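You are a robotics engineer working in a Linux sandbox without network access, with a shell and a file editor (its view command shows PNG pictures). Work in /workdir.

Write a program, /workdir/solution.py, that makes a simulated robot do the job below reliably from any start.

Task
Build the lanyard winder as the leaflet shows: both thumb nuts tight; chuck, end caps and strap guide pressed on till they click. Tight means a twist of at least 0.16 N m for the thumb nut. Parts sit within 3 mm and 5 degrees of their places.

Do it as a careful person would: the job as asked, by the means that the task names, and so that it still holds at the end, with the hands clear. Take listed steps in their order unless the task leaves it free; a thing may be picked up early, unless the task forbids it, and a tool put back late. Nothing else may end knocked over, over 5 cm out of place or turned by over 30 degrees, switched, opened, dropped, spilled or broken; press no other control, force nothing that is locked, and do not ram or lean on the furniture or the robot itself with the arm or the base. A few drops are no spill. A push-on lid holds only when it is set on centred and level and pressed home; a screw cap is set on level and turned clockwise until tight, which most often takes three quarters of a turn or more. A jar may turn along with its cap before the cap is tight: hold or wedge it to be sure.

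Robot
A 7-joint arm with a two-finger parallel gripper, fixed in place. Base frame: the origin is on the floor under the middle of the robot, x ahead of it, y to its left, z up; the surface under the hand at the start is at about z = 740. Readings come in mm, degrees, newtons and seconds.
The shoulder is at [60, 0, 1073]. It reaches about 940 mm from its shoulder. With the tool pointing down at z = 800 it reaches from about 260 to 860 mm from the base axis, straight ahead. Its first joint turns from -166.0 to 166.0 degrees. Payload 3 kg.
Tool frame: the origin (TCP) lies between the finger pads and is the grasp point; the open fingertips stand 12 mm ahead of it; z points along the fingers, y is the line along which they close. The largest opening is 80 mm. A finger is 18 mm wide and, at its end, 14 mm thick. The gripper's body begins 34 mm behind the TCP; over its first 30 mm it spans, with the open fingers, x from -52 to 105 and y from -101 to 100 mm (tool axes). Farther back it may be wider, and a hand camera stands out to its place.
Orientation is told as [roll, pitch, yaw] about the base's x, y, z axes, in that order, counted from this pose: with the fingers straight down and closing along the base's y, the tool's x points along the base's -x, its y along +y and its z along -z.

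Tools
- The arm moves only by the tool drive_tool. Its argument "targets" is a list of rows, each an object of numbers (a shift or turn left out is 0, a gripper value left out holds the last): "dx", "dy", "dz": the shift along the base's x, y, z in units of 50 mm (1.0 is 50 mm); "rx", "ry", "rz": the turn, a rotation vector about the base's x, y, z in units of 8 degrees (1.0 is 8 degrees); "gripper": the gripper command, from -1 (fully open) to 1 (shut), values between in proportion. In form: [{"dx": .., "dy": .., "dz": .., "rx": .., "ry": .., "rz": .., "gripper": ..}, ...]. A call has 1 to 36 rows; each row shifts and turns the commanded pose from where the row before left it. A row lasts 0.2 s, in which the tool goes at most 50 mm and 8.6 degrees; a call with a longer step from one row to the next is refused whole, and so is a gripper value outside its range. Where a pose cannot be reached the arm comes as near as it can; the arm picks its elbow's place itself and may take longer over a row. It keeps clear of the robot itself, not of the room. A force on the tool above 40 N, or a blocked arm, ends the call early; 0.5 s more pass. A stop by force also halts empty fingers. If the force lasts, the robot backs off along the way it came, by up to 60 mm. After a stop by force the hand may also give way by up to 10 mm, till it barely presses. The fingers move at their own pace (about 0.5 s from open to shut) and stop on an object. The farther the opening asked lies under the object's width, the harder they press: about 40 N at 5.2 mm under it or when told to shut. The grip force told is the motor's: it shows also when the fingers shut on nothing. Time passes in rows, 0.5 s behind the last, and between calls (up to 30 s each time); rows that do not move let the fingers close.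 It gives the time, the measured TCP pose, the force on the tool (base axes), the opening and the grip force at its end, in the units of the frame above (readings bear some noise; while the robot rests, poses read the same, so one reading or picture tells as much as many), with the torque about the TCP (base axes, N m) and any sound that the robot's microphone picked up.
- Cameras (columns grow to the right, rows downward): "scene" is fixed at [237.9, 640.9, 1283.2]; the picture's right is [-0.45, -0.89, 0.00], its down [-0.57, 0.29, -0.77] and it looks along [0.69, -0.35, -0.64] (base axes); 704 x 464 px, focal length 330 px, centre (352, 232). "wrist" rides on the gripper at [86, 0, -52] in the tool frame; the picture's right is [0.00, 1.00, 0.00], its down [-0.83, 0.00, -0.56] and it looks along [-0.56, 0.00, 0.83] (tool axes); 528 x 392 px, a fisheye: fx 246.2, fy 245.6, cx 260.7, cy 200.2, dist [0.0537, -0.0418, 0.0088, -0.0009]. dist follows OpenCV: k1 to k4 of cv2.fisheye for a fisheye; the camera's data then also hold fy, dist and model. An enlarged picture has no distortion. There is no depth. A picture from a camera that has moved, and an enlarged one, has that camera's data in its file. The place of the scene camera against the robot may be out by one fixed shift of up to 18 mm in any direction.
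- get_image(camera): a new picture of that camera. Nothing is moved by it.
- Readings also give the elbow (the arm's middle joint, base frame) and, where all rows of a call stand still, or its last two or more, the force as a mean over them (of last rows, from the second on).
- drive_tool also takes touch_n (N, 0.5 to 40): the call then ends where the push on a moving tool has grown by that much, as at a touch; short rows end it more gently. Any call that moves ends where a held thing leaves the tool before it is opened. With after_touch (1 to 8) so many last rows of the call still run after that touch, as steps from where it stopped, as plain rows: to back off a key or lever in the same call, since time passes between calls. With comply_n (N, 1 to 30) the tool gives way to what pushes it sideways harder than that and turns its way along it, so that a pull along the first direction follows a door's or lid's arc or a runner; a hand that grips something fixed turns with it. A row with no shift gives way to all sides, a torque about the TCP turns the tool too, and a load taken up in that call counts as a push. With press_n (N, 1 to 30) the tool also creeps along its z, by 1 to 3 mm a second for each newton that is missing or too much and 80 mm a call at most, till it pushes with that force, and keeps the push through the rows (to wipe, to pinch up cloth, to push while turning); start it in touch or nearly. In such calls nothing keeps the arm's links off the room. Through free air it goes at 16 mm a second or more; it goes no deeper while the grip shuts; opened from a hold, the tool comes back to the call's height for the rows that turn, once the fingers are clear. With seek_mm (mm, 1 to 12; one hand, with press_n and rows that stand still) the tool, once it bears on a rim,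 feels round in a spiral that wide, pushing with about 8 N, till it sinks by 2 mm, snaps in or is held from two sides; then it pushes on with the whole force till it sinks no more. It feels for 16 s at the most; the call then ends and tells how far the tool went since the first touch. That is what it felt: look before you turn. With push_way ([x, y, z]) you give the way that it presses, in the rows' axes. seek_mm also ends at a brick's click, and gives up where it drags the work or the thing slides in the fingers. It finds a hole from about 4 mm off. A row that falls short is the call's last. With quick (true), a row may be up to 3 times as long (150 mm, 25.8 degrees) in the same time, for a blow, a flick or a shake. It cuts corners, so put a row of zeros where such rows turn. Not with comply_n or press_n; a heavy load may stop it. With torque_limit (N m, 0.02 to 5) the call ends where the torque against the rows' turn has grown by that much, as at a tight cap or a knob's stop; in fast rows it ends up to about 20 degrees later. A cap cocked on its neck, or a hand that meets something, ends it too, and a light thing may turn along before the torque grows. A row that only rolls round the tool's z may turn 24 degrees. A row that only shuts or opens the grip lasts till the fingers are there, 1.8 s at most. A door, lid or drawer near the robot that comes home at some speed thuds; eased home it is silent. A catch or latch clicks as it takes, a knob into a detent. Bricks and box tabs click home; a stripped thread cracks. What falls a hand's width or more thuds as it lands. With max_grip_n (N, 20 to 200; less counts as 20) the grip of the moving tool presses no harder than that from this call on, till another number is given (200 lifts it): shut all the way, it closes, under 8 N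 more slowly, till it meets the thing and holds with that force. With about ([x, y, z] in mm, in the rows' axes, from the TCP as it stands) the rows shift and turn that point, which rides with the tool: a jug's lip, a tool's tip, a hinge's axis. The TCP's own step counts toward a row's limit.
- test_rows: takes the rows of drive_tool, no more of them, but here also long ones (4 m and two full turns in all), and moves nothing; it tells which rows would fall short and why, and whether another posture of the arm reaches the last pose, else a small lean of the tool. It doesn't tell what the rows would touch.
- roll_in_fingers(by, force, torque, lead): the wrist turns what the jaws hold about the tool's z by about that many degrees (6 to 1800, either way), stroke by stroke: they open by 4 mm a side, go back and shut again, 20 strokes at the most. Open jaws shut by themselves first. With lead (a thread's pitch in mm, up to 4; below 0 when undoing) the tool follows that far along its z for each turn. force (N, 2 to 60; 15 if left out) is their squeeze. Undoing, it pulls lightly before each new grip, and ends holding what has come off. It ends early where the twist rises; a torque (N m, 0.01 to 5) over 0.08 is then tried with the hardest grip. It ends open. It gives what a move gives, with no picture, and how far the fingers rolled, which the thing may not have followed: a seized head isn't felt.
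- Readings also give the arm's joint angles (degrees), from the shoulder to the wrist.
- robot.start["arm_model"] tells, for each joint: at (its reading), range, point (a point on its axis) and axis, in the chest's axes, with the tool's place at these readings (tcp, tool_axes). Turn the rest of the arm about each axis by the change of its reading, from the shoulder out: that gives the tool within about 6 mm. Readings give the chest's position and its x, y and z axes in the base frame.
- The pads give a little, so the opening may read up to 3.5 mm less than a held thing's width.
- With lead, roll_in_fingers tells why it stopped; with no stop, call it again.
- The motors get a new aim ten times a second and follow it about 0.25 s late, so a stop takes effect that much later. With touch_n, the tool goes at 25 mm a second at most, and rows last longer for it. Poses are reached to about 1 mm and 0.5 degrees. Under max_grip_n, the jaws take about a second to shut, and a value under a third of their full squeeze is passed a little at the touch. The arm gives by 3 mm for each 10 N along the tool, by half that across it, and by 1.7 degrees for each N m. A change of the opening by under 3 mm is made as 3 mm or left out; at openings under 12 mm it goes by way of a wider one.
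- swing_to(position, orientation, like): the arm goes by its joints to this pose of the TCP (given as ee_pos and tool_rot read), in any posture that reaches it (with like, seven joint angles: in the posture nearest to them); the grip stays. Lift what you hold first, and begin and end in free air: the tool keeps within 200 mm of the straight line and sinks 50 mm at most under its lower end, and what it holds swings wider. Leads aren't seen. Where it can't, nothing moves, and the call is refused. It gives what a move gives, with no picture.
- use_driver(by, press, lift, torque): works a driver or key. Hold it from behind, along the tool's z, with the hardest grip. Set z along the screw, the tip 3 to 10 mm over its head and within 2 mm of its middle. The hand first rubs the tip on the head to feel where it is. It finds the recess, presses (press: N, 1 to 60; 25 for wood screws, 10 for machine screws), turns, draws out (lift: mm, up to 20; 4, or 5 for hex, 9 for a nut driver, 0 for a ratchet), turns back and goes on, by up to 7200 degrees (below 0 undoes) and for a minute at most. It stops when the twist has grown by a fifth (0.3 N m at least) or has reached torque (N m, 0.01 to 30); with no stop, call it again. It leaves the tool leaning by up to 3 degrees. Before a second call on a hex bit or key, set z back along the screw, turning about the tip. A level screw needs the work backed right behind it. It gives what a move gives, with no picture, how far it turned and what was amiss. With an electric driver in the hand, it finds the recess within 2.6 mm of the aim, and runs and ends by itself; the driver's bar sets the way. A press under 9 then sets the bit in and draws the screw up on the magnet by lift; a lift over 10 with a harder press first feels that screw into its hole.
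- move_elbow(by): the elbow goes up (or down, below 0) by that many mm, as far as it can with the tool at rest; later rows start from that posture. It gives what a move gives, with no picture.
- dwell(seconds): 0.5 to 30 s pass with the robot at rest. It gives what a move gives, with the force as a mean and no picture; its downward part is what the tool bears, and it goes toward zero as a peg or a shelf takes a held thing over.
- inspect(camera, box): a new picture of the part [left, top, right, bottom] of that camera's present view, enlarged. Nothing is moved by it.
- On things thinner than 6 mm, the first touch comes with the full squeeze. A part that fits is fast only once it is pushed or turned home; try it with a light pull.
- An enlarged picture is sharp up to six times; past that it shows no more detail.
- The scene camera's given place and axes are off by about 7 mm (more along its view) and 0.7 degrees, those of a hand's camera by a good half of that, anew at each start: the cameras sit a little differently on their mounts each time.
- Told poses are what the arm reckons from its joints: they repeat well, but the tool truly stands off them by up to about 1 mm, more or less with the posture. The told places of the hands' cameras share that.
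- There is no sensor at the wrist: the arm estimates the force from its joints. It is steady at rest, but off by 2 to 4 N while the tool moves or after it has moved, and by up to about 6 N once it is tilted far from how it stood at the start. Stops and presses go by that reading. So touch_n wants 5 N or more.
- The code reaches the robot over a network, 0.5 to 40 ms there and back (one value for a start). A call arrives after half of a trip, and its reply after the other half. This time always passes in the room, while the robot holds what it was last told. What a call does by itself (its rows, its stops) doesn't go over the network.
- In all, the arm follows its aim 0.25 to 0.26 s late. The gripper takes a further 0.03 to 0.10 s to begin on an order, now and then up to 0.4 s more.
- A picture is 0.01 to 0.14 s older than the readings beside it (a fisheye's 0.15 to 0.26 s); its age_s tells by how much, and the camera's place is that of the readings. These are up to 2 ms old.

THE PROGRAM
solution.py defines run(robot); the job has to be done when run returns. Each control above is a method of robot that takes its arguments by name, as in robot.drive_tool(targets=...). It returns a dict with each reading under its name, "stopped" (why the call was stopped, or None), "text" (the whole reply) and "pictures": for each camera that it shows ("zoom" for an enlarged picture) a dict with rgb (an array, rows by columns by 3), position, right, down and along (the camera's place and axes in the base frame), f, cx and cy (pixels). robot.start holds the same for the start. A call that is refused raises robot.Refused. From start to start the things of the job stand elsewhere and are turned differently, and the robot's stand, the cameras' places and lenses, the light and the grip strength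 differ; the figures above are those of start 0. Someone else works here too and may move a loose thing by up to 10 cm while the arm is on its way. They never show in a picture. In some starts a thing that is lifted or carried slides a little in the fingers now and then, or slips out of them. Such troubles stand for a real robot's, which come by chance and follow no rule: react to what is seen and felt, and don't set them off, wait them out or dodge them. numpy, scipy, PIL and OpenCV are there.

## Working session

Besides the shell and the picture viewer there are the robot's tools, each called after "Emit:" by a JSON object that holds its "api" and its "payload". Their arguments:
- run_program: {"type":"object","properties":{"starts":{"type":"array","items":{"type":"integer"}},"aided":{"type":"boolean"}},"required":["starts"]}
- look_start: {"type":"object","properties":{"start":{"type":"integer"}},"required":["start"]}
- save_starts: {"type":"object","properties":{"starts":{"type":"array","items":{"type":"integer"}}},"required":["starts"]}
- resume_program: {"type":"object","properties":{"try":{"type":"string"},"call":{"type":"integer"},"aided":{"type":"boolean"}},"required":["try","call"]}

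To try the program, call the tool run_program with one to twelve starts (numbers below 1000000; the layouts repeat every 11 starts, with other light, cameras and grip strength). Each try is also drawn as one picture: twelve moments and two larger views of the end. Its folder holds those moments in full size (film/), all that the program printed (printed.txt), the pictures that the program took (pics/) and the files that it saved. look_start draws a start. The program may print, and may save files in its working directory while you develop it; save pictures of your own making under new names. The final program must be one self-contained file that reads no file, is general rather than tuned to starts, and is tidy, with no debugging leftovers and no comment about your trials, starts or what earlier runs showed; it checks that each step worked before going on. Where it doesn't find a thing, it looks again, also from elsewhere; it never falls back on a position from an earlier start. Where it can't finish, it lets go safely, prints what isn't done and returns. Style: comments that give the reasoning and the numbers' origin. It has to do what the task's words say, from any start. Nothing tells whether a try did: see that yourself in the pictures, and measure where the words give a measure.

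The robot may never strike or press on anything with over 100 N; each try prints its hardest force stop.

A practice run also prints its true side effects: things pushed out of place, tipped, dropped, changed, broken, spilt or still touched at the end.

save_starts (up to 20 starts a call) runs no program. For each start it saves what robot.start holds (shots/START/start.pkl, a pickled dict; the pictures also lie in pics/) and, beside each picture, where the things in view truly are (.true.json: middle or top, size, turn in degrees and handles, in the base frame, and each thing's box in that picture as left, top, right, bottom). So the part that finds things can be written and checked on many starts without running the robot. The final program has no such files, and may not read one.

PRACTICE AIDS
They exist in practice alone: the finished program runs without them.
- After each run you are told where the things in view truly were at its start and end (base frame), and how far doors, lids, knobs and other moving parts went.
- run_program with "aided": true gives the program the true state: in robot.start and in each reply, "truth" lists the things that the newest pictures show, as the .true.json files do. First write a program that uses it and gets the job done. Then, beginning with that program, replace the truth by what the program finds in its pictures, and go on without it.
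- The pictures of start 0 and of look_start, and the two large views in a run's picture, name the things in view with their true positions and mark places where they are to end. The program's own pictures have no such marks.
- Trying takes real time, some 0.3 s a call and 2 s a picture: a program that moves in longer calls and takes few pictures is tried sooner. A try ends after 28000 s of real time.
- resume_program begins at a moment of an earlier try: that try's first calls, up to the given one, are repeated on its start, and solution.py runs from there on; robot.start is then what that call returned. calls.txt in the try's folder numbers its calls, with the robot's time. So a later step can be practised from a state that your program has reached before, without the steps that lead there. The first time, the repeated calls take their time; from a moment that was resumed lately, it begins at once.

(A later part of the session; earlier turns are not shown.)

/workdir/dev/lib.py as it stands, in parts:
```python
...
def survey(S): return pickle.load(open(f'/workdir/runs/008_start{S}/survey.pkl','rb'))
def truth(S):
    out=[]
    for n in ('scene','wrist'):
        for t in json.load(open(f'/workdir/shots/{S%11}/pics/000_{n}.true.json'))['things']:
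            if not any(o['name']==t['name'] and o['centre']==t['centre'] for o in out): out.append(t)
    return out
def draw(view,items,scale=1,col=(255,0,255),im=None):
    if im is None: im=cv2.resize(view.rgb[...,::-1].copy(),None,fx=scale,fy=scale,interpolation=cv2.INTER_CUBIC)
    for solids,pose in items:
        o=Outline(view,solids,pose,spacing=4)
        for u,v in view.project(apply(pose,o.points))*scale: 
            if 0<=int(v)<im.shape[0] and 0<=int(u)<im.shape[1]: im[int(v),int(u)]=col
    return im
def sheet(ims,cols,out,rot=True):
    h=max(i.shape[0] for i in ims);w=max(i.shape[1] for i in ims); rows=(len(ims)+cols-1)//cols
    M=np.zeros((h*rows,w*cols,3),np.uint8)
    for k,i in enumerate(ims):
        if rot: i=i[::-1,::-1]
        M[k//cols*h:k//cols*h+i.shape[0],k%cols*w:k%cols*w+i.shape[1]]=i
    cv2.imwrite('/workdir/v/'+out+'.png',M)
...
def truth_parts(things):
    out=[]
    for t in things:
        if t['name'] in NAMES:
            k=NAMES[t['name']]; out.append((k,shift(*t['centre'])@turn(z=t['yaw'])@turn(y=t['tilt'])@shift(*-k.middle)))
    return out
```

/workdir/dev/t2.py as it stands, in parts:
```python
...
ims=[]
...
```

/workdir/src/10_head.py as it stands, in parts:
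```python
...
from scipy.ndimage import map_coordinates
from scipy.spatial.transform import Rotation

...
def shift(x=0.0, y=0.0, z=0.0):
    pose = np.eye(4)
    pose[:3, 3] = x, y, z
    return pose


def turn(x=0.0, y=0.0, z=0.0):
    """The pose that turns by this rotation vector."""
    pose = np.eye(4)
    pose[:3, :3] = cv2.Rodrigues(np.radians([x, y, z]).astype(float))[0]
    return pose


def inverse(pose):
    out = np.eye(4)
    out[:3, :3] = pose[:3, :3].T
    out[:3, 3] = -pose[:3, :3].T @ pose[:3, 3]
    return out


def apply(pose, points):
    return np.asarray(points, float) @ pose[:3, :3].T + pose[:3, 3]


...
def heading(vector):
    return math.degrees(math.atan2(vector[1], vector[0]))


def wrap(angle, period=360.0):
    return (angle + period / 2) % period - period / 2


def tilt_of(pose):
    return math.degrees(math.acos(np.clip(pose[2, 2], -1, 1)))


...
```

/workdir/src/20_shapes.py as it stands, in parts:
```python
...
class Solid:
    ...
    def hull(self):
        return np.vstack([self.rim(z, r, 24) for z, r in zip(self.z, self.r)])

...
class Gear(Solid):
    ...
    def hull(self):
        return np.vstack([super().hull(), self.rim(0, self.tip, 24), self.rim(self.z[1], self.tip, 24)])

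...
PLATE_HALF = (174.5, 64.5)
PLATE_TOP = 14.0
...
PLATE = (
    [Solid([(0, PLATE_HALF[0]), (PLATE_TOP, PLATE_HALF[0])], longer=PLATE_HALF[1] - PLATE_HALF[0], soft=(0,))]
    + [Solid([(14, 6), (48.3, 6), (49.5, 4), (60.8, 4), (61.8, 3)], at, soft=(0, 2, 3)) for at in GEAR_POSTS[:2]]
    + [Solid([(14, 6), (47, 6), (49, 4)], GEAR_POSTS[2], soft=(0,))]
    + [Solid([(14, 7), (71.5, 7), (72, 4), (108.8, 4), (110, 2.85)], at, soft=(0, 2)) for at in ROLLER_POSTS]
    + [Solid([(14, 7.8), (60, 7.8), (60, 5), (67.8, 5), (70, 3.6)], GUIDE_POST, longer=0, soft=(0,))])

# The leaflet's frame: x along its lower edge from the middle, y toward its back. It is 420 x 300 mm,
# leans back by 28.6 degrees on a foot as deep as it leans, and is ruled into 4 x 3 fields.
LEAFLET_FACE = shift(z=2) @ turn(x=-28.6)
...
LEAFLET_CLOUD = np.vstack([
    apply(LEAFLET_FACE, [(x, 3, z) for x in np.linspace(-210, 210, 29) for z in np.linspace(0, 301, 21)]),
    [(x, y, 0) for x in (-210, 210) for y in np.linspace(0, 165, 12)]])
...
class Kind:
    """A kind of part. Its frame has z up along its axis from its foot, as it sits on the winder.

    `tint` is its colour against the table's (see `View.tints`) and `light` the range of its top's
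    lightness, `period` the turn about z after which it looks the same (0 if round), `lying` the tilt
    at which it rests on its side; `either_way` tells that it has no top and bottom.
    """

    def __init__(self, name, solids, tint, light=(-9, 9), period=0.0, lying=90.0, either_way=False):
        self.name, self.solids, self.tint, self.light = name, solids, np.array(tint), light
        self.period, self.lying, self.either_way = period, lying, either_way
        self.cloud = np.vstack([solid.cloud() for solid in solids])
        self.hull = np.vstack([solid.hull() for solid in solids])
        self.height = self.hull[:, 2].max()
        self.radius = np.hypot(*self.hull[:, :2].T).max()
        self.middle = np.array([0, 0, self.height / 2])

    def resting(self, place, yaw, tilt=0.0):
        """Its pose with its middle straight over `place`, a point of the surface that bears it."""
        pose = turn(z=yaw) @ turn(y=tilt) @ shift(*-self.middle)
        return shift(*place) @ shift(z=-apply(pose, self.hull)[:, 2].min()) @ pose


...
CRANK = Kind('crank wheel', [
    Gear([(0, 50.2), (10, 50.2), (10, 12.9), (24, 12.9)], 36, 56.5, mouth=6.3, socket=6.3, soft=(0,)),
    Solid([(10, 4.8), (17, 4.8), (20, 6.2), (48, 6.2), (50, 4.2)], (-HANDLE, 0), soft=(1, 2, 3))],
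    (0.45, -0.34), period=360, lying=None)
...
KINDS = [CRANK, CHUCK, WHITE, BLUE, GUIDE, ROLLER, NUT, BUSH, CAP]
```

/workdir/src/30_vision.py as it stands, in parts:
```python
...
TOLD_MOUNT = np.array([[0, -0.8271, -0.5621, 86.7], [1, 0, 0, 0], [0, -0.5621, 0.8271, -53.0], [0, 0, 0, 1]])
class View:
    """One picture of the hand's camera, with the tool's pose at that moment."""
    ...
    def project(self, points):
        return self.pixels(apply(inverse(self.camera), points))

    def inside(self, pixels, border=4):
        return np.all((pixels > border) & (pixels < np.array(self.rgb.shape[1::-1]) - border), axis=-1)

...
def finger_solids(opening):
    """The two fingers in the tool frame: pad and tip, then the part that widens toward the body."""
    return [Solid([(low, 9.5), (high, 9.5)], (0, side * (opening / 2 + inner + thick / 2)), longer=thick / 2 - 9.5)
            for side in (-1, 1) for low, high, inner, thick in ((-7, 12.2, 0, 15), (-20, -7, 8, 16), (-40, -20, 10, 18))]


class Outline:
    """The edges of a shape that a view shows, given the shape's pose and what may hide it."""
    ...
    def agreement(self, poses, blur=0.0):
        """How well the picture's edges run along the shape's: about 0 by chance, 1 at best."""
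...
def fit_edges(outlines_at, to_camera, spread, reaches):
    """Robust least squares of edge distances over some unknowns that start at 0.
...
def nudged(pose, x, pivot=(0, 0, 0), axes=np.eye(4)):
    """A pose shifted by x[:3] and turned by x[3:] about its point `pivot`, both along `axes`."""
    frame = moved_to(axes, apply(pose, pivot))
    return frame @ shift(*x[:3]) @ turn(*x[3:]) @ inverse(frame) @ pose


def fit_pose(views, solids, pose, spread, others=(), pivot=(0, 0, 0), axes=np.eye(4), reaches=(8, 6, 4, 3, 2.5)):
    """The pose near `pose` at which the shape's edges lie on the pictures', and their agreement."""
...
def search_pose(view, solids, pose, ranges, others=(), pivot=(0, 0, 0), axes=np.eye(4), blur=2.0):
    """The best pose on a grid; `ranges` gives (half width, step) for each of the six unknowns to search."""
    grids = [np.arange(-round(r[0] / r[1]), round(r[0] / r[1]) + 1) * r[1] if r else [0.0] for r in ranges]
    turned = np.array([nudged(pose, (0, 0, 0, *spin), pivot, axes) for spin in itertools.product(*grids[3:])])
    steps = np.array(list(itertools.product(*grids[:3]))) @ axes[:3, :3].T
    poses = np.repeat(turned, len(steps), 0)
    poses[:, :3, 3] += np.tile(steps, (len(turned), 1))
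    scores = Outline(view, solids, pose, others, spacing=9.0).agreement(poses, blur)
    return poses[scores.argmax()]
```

```bash
cd /workdir && cat > src/40_scene.py <<'E'
# ---------------------------------------------------------------- the arm's body

# Link lengths read off robot.start['arm_model']: shoulder to elbow, elbow to wrist, the wrist's offset
# from the tool's axis and that point's height over the TCP. The forearm's axis passes 12.1 degrees
# outside the elbow.
UPPER_ARM, FOREARM, WRIST_OFFSET, TOOL_LENGTH, FOREARM_SKEW = 326.6, 392.8, 88.0, 207.0, math.radians(12.1)

# The hand as boxes (x, y and z ranges in the tool frame), from the sizes given and from pictures of it:
# its body in three steps, the flange, the block on its back, the camera and the camera's bracket.
HAND = np.array([[(-22, 22), (-102, 102), (-60, -34)], [(-28, 28), (-104, 104), (-80, -60)],
                 [(-34, 34), (-106, 106), (-110, -80)], [(-48, 48), (-100, 100), (-160, -110)],
                 [(-52, -20), (-22, 22), (-78, -44)], [(70, 110), (-20, 20), (-88, -48)],
                 [(30, 92), (-12, 12), (-118, -70)]], float)
FINGERTIPS = np.array([(-9, 0, 12.2), (9, 0, 12.2)])


def unit(vectors):
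    return vectors / np.maximum(np.linalg.norm(vectors, axis=-1, keepdims=True), 1e-9)


def dot(a, b):
    return (a * b).sum(-1)


class Posture:
    """How the arm stands, with its elbow up, for each of some tool poses."""

    def __init__(self, poses, shoulder):
        across, closing, way, tcp = (poses[:, :3, k] for k in range(4))
        up = np.array([0, 0, 1.0])
        knuckle = tcp - TOOL_LENGTH * way
        offset = unit(knuckle - shoulder - way * dot(knuckle - shoulder, way)[:, None])
        # The wrist's offset lies in one plane with the forearm, which in turn depends on the wrist.
        for _ in range(14):
            wrist = knuckle - WRIST_OFFSET * offset
            span = np.linalg.norm(wrist - shoulder, axis=1)
            out = unit((wrist - shoulder) * [1, 1, 0])
            cosine = (FOREARM ** 2 + span ** 2 - UPPER_ARM ** 2) / (2 * FOREARM * span)
            slope = np.arcsin((shoulder[2] - wrist[:, 2]) / span) + np.arccos(np.clip(cosine, -1, 1))
            forearm = out * np.cos(slope + FOREARM_SKEW)[:, None] - up * np.sin(slope + FOREARM_SKEW)[:, None]
            offset = unit(offset + 0.7 * (forearm - way * dot(forearm, way)[:, None]))
        self.elbow = wrist - FOREARM * (out * np.cos(slope)[:, None] - up * np.sin(slope)[:, None])
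        left, hinge = np.cross(up, out), np.cross(way, offset)
        self.last_joint = wrap(np.degrees(np.arctan2(dot(offset, closing), -dot(offset, across))) + 45) - 45
        bend = np.degrees(np.arctan2(dot(forearm, offset), dot(forearm, way)))
        # With the wrist nearly straight, or rolled past its side, the arm's control flips the forearm over.
        self.easy = ((span < UPPER_ARM + FOREARM - 4) & (span > 260) & (bend > 14) & (bend < 160)
                     & (dot(-hinge, left) > -0.1) & (abs(self.last_joint + 45) < 154))
        # Balls round the wrist, the forearm (which bulges to the left) and the elbow.
        balls = [(knuckle + 35 * way, 56), (knuckle - 35 * way, 58), (wrist, 66), (wrist - 70 * hinge, 66),
                 (self.elbow + 60 * left, 85), (self.elbow - 60 * left, 85)]
        balls += [(wrist - 60 * hinge - 90 * forearm, 62), (wrist - 40 * hinge - 180 * forearm, 70),
                  (wrist - 270 * forearm, 75)]
        self.centres = np.stack([ball[0] for ball in balls], 1)
        self.radii = np.array([ball[1] for ball in balls], float)


def hand_boxes(opening, narrowest=None):
    """The two pads, the rest of the fingers and the hand, for all openings from `narrowest` on."""
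    inner, outer = (opening if narrowest is None else narrowest) / 2, opening / 2
    fingers = [[(-9, 9), sorted((side * (inner + back), side * (outer + thick))), heights]
               for heights, back, thick in (((-7, 12.2), 0, 14.5), ((-16, -7), 6, 21), ((-34, -16), 10, 28))
               for side in (-1, 1)]
    return np.concatenate([fingers, HAND])


# ---------------------------------------------------------------- what stands where


class Part:
    def __init__(self, kind, pose, score=0.0):
        self.kind, self.pose, self.score = kind, pose, score

    @property
    def middle(self):
        return apply(self.pose, self.kind.middle)

    @property
    def upright(self):
        return tilt_of(self.pose) < 20


class Scene:
    """What has been seen so far: the plate, the leaflet, the table's two ends and the parts."""

    def __init__(self, shoulder):
        self.shoulder = shoulder
        self.plate = self.leaflet = None
        self.ends, self.mounted, self.loose = [], [], []

    @property
    def table(self):
        return self.plate[2, 3]

    def within_ends(self, points):
        """How far points are from the nearer end of the table."""
        return np.min([(end[:3, 3] - points) @ end[:3, 0] for end in self.ends], 0)

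    def off_plate(self, points):
        return (abs(apply(inverse(self.plate), points)[..., :2]) - PLATE_HALF).max(-1)

    def surface_under(self, point):
        return np.array([point[0], point[1], self.table + PLATE_TOP * (self.off_plate(point) < 0)])

    def screens(self, point, without=None):
        """The shapes near a point that may hide something there."""
        shapes = [(part.kind.solids, part.pose) for part in self.mounted + self.loose
                  if part is not without and np.linalg.norm(part.middle - point) < 100 + part.kind.radius]
        return shapes + [(PLATE, self.plate)] * bool(self.off_plate(point) < 120)

    def obstacles(self, without=None):
        """Points to keep clear of; the leaflet's count as 10 mm thick, since they are 15 mm apart."""
        clouds = [apply(self.plate, PLATE_CLOUD), apply(self.leaflet, LEAFLET_CLOUD)]
        clouds += [apply(part.pose, part.kind.cloud) for part in self.mounted + self.loose if part is not without]
        if without is not None and without.kind is CRANK:
            clouds.append(apply(without.pose, CRANK.solids[1].cloud()))
        return np.vstack(clouds), np.concatenate([np.full(len(c), 10.0 * (k == 1)) for k, c in enumerate(clouds)])

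    def clearance(self, poses, boxes, without=None, enough=25.0):
        """For each tool pose the least gap that hand and arm leave, up to `enough`; -99 if it is awkward."""
        poses = np.asarray(poses)
        posture = Posture(poses, self.shoulder)
        points, thickness = self.obstacles(without)
        middles, halves = boxes.mean(2), np.ptp(boxes, axis=2) / 2
        signs = np.array(list(itertools.product((-1, 1), repeat=3)))
        corners = middles[:, None] + halves[:, None] * signs
        low, high = boxes[..., 0].min(0) - enough - 10, boxes[..., 1].max(0) + enough + 10
        gaps = np.full(len(poses), -99.0)
        for i in np.flatnonzero(posture.easy):
            hand, balls = apply(poses[i], corners), posture.centres[i]
            # A wall may stand at either end of the table, and its foot is found to about 10 mm.
            # The pads' height over the table is set with each grasp, so they are left out here.
            gap = min(enough, hand[2:, :, 2].min() - self.table, self.within_ends(hand).min() - 10,
                      (np.minimum(balls[:, 2] - self.table, self.within_ends(balls) - 10) - posture.radii).min())
            if gap > 0:
                local = apply(inverse(poses[i]), points)
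                near = np.all((local > low) & (local < high), 1)
                if near.any():
                    beyond = np.maximum(abs(local[near, None] - middles) - halves, 0)
                    gap = min(gap, (np.sqrt(dot(beyond, beyond).min(1)) - thickness[near]).min())
                high_up = points[:, 2] > (balls[:, 2] - posture.radii).min() - enough
                if high_up.any():
                    gap = min(gap, (cdist(points[high_up], balls) - posture.radii - thickness[high_up, None]).min())
            gaps[i] = gap
        return gaps


E
cat > src/50_finding.py <<'E'
# ---------------------------------------------------------------- finding things


def from_above(view, image, frame, xs, ys, z):
    """An image as it would look from straight above if all it shows lay at height z in `frame`."""
    x, y = np.meshgrid(xs, ys)
    pixels = view.project(apply(frame, np.dstack([x, y, np.full_like(x, z)]))).astype(np.float32) - 0.5
    return cv2.remap(image, pixels[..., 0], pixels[..., 1], cv2.INTER_LINEAR), view.inside(pixels)


def find_plate(view, table):
    """The plate's rough pose, as the green oblong of its size, and the share of it that is green."""
    xs, ys = np.arange(-200.0, 1100, 4), np.arange(-1000.0, 1000, 4)
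    rgb, seen = from_above(view, view.rgb, np.eye(4), xs, ys, table + PLATE_TOP)
    rgb = rgb.astype(np.float32) + 8
    green = np.log(rgb[..., 1] / rgb[..., 0])
    green = (green - np.median(green[seen & (rgb.sum(2) > 150)]) > 0.22) & seen & (rgb[..., 1] > 0.95 * rgb[..., 2])
    grid = np.dstack(np.meshgrid(np.arange(-224.0, 225, 4), np.arange(-224.0, 225, 4)))
    best = (-1.0,)
    for yaw in range(0, 180, 2):
        outside = (abs(grid @ turn(z=yaw)[:2, :2]) - PLATE_HALF).max(-1)
        body, border = outside < 0, (outside >= 0) & (outside < 25)
        match = cv2.filter2D(green.astype(np.float32), -1, np.float32(body / body.sum() - border / border.sum()),
                             borderType=cv2.BORDER_CONSTANT)
        row, column = np.unravel_index(match.argmax(), match.shape)
        best = max(best, (match[row, column], xs[column], ys[row], yaw))
    return shift(best[1], best[2], table) @ turn(z=best[3]), best[0]


def calibrate(views, plate):
    """The camera's true mount and the plate's pose, from views of the plate from several sides."""
    def mount_at(x):
        return TOLD_MOUNT @ shift(*x[:3]) @ turn(*x[3:6])

    def outlines_at(x):
        for view in views:
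            view.camera = view.tool @ mount_at(x)
        return [Outline(view, PLATE, nudged(plate, x[6:])) for view in views]

    # The camera is said to be off by some 4 mm, more along its view, and half a degree.
    x = fit_edges(outlines_at, lambda x: [inverse(view.tool @ mount_at(x)) @ nudged(plate, x[6:]) for view in views],
                  (4, 4, 7, 0.5, 0.5, 0.5, 5, 5, 3, 0.03, 0.03, 1), (14, 12, 9, 6, 4, 3, 2.5, 2.5))
    plate = nudged(plate, x[6:])
    return mount_at(x), plate, np.mean([outline.agreement([plate])[0] for outline in outlines_at(x)])


def silhouette(view, clouds):
    """The pixels that these clouds of points span, each cloud taken as convex."""
    mask = np.zeros(view.rgb.shape[:2], np.uint8)
    for cloud in clouds:
        local = apply(inverse(view.camera), cloud)
        local = local[local[:, 2] > 8]
        if len(local) > 2:
            cv2.fillConvexPoly(mask, cv2.convexHull(view.pixels(local).astype(np.int32)), 1)
    return mask > 0


def grown(mask, pixels):
    return cv2.dilate(mask.astype(np.uint8), np.ones((2 * pixels + 1,) * 2)) > 0


class Sighting:
    """The colours in an enlarged picture, and the loose parts that they point to."""

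    def __init__(self, view, scene, held=None):
        self.view, self.scene = view, scene
        self.held = [(held.kind.solids, view.tool @ held.pose)] if held else []
        columns, rows = np.meshgrid(*(np.arange(n) + 0.5 for n in view.rgb.shape[1::-1]))
        rays = np.dstack([(np.dstack([columns, rows]) - view.centre) / view.focal, np.ones_like(rows)])
        rays = rays @ view.camera[:3, :3].T
        self.ground = view.camera[:3, 3] + rays * ((scene.table - view.camera[2, 3])
                                                   / np.minimum(rays[..., 2], -1e-3))[..., None]
        shapes = [(finger_solids(view.opening), view.tool), (PLATE[1:], scene.plate), *self.held]
        shapes += [(part.kind.solids, part.pose) for part in scene.mounted]
        hidden = silhouette(view, [apply(pose, solid.hull()) for solids, pose in shapes for solid in solids]
                            + [apply(scene.leaflet, LEAFLET_CLOUD)])
        # The table is some 800 mm deep, with the plate in its middle.
        self.open = (~grown(hidden, 2) & (scene.within_ends(self.ground) > 5)
                     & (abs(apply(inverse(scene.plate), self.ground)[..., 1]) < 400))
        self.bare = self.open & (scene.off_plate(self.ground) > 16)
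        # Ratios of red and blue to green, taken against the table's, withstand shadows and colour casts.
        logs = np.log(cv2.GaussianBlur(view.rgb.astype(np.float32), (0, 0), 1.2) + 8)
        self.light, self.tints = logs.mean(2), logs[..., ::2] - logs[..., 1:2]
        if scene.tint is None or self.bare.mean() > 0.4:
            scene.tint = np.median(self.tints[self.bare], 0)
        self.tints = self.tints - scene.tint

    def coloured(self, kind):
        """The pixels that have this kind's hue, at anything from 0.45 to 1.9 times its strength."""
        strength = np.linalg.norm(kind.tint)
        along, aside = self.tints @ kind.tint / strength, self.tints @ [kind.tint[1], -kind.tint[0]] / strength
        return (along > 0.45 * strength) & (along < 1.9 * strength) & (abs(aside) < 0.03 + 0.25 * along)

    def colour_match(self, kind, pose):
        """The share of a part's visible outline that its colour fills; 0 if its top is too light or dark."""
        shape = silhouette(self.view, [apply(pose, solid.hull()) for solid in kind.solids])
        if (shape & self.open).sum() < max(0.4 * shape.sum(), 20):
            return 0.0
        ring = grown(shape, 15) & ~grown(shape, 5) & self.bare
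        table = self.light[ring] if ring.sum() > 50 else self.light[self.bare]
        light = np.percentile(self.light[shape & self.open], 85) - np.median(table) if table.size else None
        fits = light is None or kind.light[0] < light < kind.light[1]
        return fits * self.coloured(kind)[shape & self.open].mean()

    def shows(self, part):
        """Whether the part, if it is still there, must be seen."""
        outline = apply(part.pose, part.kind.hull)
        if not self.view.inside(self.view.project(outline), 6).all():
            return False
        return self.open[silhouette(self.view, [outline])].mean() > 0.9

    def candidates(self, kind, taken):
        """The middles of the patches that have this kind's colour and about its size."""
        seen = self.ground[self.open]
        xs, ys = (np.arange(seen[:, k].min() - 20, seen[:, k].max() + 20, 1.5) for k in (0, 1))
        patches, _ = from_above(self.view, np.float32(self.coloured(kind) & self.open & ~taken), np.eye(4), xs, ys,
                                self.scene.table + min(kind.height / 2, 12))
        size = 2 * round(kind.radius / 1.5) + 1
        fill = cv2.GaussianBlur(cv2.blur(patches, (size, size)), (0, 0), 2)
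        peaks = np.argwhere((fill == cv2.dilate(fill, np.ones((size, size)))) & (fill > 0.2))
        peaks = sorted(peaks, key=lambda peak: -fill[tuple(peak)])[:8]
        return [np.array([xs[column], ys[row], 0.0]) for row, column in peaks]

    def identify(self, kind, point):
        """The likeliest way in which a part of this kind rests near a point, or None."""
        place = self.scene.surface_under(point)
        others = self.held + [(PLATE, self.scene.plate)] * bool(self.scene.off_plate(point) < 120)
        best = None
        for tilt in (0, kind.lying, 180)[:2 if kind.either_way else 3]:
            if tilt is None:
                continue
            on_end = tilt in (0, 180)
            period = kind.period if on_end else 360 / (1 + kind.either_way)
            poses = [kind.resting(place, yaw, tilt) for yaw in np.arange(0, period or 1, 30)]
            pose, edges = locate(self.view, kind, poses, 5 + 0.3 * kind.radius, min(period / 2, 15), others)
            colour = self.colour_match(kind, pose)
            # Parts are laid out on their feet, so another attitude has to fit clearly better.
            score = edges + 0.5 * colour - 0.05 * (tilt != 0)
            if edges > 0.42 and colour > 0.3 and (best is None or score > best.score):
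                best = Part(kind, pose, score)
            if best and best.score > 1.1:
                break
        return best

    def parts(self):
        """All loose parts in the picture; the larger kinds claim their pixels first."""
        found, taken = [], np.zeros_like(self.open)
        for kind in KINDS if self.open.any() else []:
            for point in self.candidates(kind, taken):
                part = self.identify(kind, point)
                if part is None:
                    continue
                rivals = [other for other in found if np.linalg.norm(other.middle - part.middle) < 12]
                if all(other.score < part.score for other in rivals):
                    found = [other for other in found if other not in rivals] + [part]
                    if part.score > 1.0:
                        taken |= grown(silhouette(self.view, [apply(part.pose, s.hull()) for s in kind.solids]), 2)
        return found


def locate(view, kind, poses, slack, swing, others):
    """A resting part's pose within `slack` mm and `swing` degrees of one of some poses, and its agreement."""
    pixel = np.linalg.norm(view.camera[:3, 3] - poses[0][:3, 3]) / view.focal[0]
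    step = max(2.5 * pixel, slack / 7)
    turns = (swing, min(np.degrees(step / kind.radius), swing / 3)) if swing else None
    trials = [search_pose(view, kind.solids, pose, [(slack, step), (slack, step), None, None, None, turns],
                          others, kind.middle, blur=round(0.6 * step / pixel)) for pose in poses]
    pose = max(trials, key=lambda trial: trial[1])[0]
    reach = max(step / pixel, 3)
    return fit_pose([view], kind.solids, pose, (3, 3, 0.4, 0, 0, 5 * bool(swing)), others, kind.middle,
                    reaches=np.geomspace(1.5 * reach, 2.5, 5))


E
python3 - <<'E'
import re
s=open('src/10_head.py').read()
s=s.replace("from scipy.spatial.transform","from scipy.spatial.distance import cdist\nfrom scipy.spatial.transform")
open('src/10_head.py','w').write(s)
s=open('src/20_shapes.py').read()
s=s.replace('''
# The leaflet's frame''','''PLATE_CLOUD = np.vstack([solid.cloud() for solid in PLATE[1:]] + [
    [(x, y, PLATE_TOP) for x in np.linspace(-175, 175, 36) for y in np.linspace(-65, 65, 14)]])

# The leaflet's frame''',1)
s=s.replace("`View.tints`","`Sighting`")
s+='\n\n'
open('src/20_shapes.py','w').write(s)
s=open('src/30_vision.py').read()
s=s.replace('''    """The best pose on a grid; `ranges` gives (half width, step) for each of the six unknowns to search."""''','''    """The best pose on a grid, and its score; `ranges` gives (half width, step) for each unknown to search."""''')
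s=s.replace("    return poses[scores.argmax()]","    return poses[scores.argmax()], scores.max()")
open('src/30_vision.py','w').write(s)
s=open('src/40_scene.py').read()
s=s.replace("self.plate = self.leaflet = None","self.plate = self.leaflet = self.tint = None")
open('src/40_scene.py','w').write(s)
E
cat >> dev/lib.py <<'E'
def scene_of(S):
    cal=pickle.load(open('/workdir/dev/cal.pkl','rb')); M,P=cal[S]
    sc=Scene(np.array([60,0,1073.])); sc.plate=P; sc.leaflet=pickle.load(open('/workdir/dev/leaf.pkl','rb'))[S]
    sc.ends=[P@shift(615,0,0),P@turn(z=180)@shift(615,0,0)]
    return sc,M
E
cat > dev/t6.py <<'E'
exec(open('dev/lib.py').read())
from collections import defaultdict
st=defaultdict(list)
for S in map(int,sys.argv[1:]):
    d=survey(S); sc,M=scene_of(S); tp=[Part(k,T) for k,T in truth_parts(truth(S))]; ims=[]
    for n in ('sur0','sur1','sur2','sur3','whole'):
        t=time.time(); v=View(d[n],M,80); g=Sighting(v,sc); ps=g.parts(); msg=''
        for p in ps:
            m=[q for q in tp if q.kind is p.kind and np.linalg.norm(q.middle-p.middle)<6]
            if not m or abs(tilt_of(p.pose)-tilt_of(m[0].pose))>5: msg+=' FALSE %s %s t%d %.2f;'%(p.kind.name,p.middle,tilt_of(p.pose),p.score)
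            else:
                dy=wrap(heading(p.pose[:,0 if p.upright else 2])-heading(m[0].pose[:,0 if p.upright else 2]),p.kind.period if p.upright else 360) if p.kind.period else 0
                st[p.kind.name].append([p.score,g.colour_match(p.kind,p.pose),np.linalg.norm((p.middle-m[0].middle)[:2]),dy])
        for q in tp:
            if g.shows(q) and not any(q.kind is p.kind and np.linalg.norm(q.middle-p.middle)<6 for p in ps): msg+=' MISS %s %s;'%(q.kind.name,q.middle)
        if msg or n=='sur2': print(S,n,len(ps),'%.1fs'%(time.time()-t),msg)
        im=draw(v,[(p.kind.solids,p.pose) for p in ps]); im[~g.open]//=2; ims.append(im)
    sheet(ims,3,'a')
for k,a in st.items():
    a=np.array(a); print('%-12s'%k,len(a),'min',a.min(0),'med',np.median(a,0),'max',a.max(0))
E
python3 dev/t6.py 11 12 13 14 15 16 17 18 19 20 21
```

```text
11 sur0 3 4.9s  MISS crank wheel [520. 312. 765.]; MISS blue gear [629. 488. 756.];
11 sur1 8 6.0s  FALSE roller [769.46 516.07 752.78] t89 0.59; FALSE end cap [ 513.2  -126.13  746.29] t180 1.26; MISS white gear [660. 355. 752.];
11 sur2 9 3.1s 
11 sur3 7 2.4s  FALSE thumb nut [ 386.64 -168.05  746.75] t180 0.99;
12 sur0 5 4.0s  FALSE strap guide [615.23 301.18 775.32] t0 0.78; MISS crank wheel [754. 483. 765.];
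12 sur1 5 4.4s  MISS brass bush [437. 208. 745.]; MISS crank wheel [754. 483. 765.]; MISS blue gear [415. 379. 756.];
12 sur2 9 3.2s  MISS brass bush [437. 208. 745.];
12 sur3 9 2.8s  FALSE roller [ 432.37 -183.52  754.31] t0 0.93; MISS roller [ 433. -177.  754.];
13 sur0 4 4.2s  MISS crank wheel [ 857. -140.  765.]; MISS blue gear [ 716. -172.  756.];
13 sur1 6 4.6s  MISS brass bush [ 593. -134.  745.]; MISS crank wheel [ 857. -140.  765.]; MISS blue gear [ 716. -172.  756.];
13 sur2 9 2.9s 
13 sur3 7 1.4s  FALSE strap guide [ 504.43 -466.7   764.3 ] t89 0.88;
14 sur0 3 3.7s  MISS crank wheel [ 902. -291.  765.];
14 sur1 6 3.2s  FALSE strap guide [ 443.89 -518.82  775.42] t180 0.76; FALSE end cap [ 874.48 -329.34  748.41] t89 0.65; MISS blue gear [ 619. -161.  756.];
14 sur2 11 4.1s  FALSE thumb nut [ 533.31 -982.26  747.92] t0 1.27; MISS brass bush [ 398. -309.  745.];
14 sur3 12 2.8s  FALSE white gear [ 594.78 -564.13  758.13] t133 0.60; FALSE strap guide [ 401.84 -477.89  764.43] t90 0.54; FALSE strap guide [ 470.03 -500.52  775.43] t0 0.87;
14 whole 11 4.3s  FALSE white gear [ 329.09 -542.46  758.08] t133 0.72; FALSE strap guide [ 497.58 -524.29  764.41] t90 0.59; FALSE roller [ 346.25 -525.36  754.4 ] t0 0.78; FALSE end cap [ 452.04 -699.88  747.45] t180 1.15;
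15 sur0 3 3.1s  FALSE end cap [844.76 412.43 747.81] t89 0.75; MISS crank wheel [824. 417. 765.]; MISS white gear [580. 412. 752.]; MISS blue gear [573. 554. 756.];
15 sur1 6 3.5s  MISS white gear [580. 412. 752.];
15 sur2 10 3.2s  MISS brass bush [441.  11. 745.];
15 sur3 8 2.0s  FALSE strap guide [640.64 -69.73 763.79] t89 0.79;
16 sur0 3 4.8s  FALSE brass bush [459.57 299.97 750.66] t90 1.08; FALSE brass bush [739.58 243.7  750.67] t90 0.98; MISS crank wheel [792. 485. 765.]; MISS white gear [483. 427. 752.]; MISS blue gear [621. 618. 756.];
16 sur1 7 5.4s  FALSE strap guide [588.88   2.94 763.65] t89 0.81; FALSE end cap [835.45 488.31 747.65] t90 0.69; FALSE end cap [828.36 456.69 747.65] t89 0.65; MISS brass bush [459. 293. 745.]; MISS crank wheel [792. 485. 765.]; MISS white gear [483. 427. 752.];
16 sur2 12 3.5s  FALSE roller [ 612.66 -144.7   753.64] t0 1.09; MISS thumb nut [ 617. -150.  747.];
16 sur3 10 3.0s  FALSE strap guide [572.57  -8.96 763.64] t89 0.55;
16 whole 7 2.7s  FALSE end cap [731.    19.65 746.66] t180 1.11;
17 sur0 3 5.0s  FALSE end cap [748.69 444.32 747.5 ] t90 0.91; MISS crank wheel [738. 415. 765.]; MISS white gear [591. 271. 752.]; MISS blue gear [503. 303. 756.];
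17 sur1 2 5.4s  MISS brass bush [442. 195. 745.]; MISS white gear [591. 271. 752.]; MISS blue gear [503. 303. 756.];
17 sur2 10 3.6s  FALSE roller [ 728.48 -283.12  753.48] t0 1.00; FALSE end cap [ 831.43 -190.99  747.5 ] t89 1.06; MISS thumb nut [ 737. -287.  747.];
17 whole 8 2.9s  FALSE roller [ 747.73 -293.94  753.51] t0 0.78; FALSE end cap [ 832.38 -192.03  746.51] t0 1.08;
18 sur0 4 3.8s  MISS crank wheel [636. 556. 765.]; MISS blue gear [449. 656. 756.];
18 sur1 11 4.8s  MISS crank wheel [636. 556. 765.];
18 sur2 12 3.3s  FALSE strap guide [ 683.88 -289.76  760.79] t0 0.82;
18 sur3 5 1.6s  FALSE roller [746.42  50.15 753.25] t89 0.82;
19 sur0 2 3.8s  MISS brass bush [625. -52. 745.]; MISS crank wheel [ 900. -221.  765.]; MISS blue gear [707.  74. 756.];
19 sur1 5 4.1s  MISS brass bush [625. -52. 745.]; MISS brass bush [ 553. -131.  745.]; MISS crank wheel [ 900. -221.  765.];
19 sur2 11 3.2s  FALSE end cap [ 458.59 -641.76  747.58] t89 1.09;
19 whole 8 4.8s  FALSE end cap [ 906.83 -199.44  747.6 ] t90 1.03;
20 sur0 4 2.6s  FALSE roller [849.88 361.95 753.86] t0 1.02; MISS white gear [851. 361. 752.]; MISS blue gear [720. 320. 756.];
20 sur1 4 4.2s  MISS brass bush [501.  84. 745.]; MISS crank wheel [488. 281. 765.]; MISS white gear [851. 361. 752.]; MISS blue gear [720. 320. 756.];
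20 sur2 10 2.9s 
20 sur3 8 1.8s  FALSE roller [ 722.45 -281.32  753.9 ] t0 1.10; MISS thumb nut [ 728. -279.  747.];
20 whole 7 14.4s  FALSE roller [769.98  80.41 753.85] t0 0.88;
21 sur0 4 4.0s  FALSE white gear [379.03 280.82 757.85] t133 1.06; MISS crank wheel [725. 449. 765.]; MISS blue gear [709. 601. 756.];
21 sur1 8 5.4s  FALSE roller [838.   631.46 753.66] t89 0.84; FALSE end cap [494.24 -25.46 748.17] t89 1.10; MISS crank wheel [725. 449. 765.];
21 sur2 10 3.8s 
21 sur3 8 1.8s  FALSE strap guide [ 659.44 -211.36  761.13] t180 1.01; FALSE strap guide [573.28 -56.4  764.15] t90 0.59; MISS strap guide [ 657. -211.  750.];
21 whole 10 3.9s  FALSE white gear [767.76  66.89 757.9 ] t134 0.78; FALSE strap guide [613.88 143.79 764.16] t90 0.55; FALSE brass bush [ 739.78 -203.15  751.16] t90 0.89; FALSE end cap [747.82 403.19 748.17] t89 0.86;
white gear   14 min [ 0.84  0.58  0.31 -3.05] med [0.91 0.75 1.14 0.16] max [0.98 0.83 2.41 2.4 ]
brass bush   78 min [1.01 0.33 0.19 0.  ] med [1.28 0.78 0.96 0.  ] max [1.36 0.88 3.44 0.  ]
crank wheel  2 min [ 0.86  0.86  0.15 -1.6 ] med [ 0.86  0.87  0.55 -0.87] max [ 0.86  0.88  0.95 -0.15]
thumb nut    49 min [1.11 0.58 0.13 0.  ] med [1.31 0.76 1.09 0.  ] max [1.38 0.92 2.35 0.  ]
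end cap      77 min [1.1  0.57 0.16 0.  ] med [1.22 0.76 1.14 0.  ] max [1.35 0.88 2.46 0.  ]
strap guide  19 min [   0.82    0.74    0.18 -179.36] med [1.07 0.78 0.74 0.01] max [1.25 0.87 2.1  2.25]
roller       83 min [0.9  0.45 0.05 0.  ] med [1.17 0.78 1.45 0.  ] max [1.41 0.98 3.57 0.  ]
chuck        19 min [ 1.08  0.8   0.12 -0.79] med [ 1.13  0.89  0.95 -0.04] max [1.22 0.95 4.04 1.37]
blue gear    8 min [ 0.8   0.72  0.34 -2.07] med [ 0.91  0.75  0.87 -0.52] max [1.03 0.8  1.41 1.49]
```

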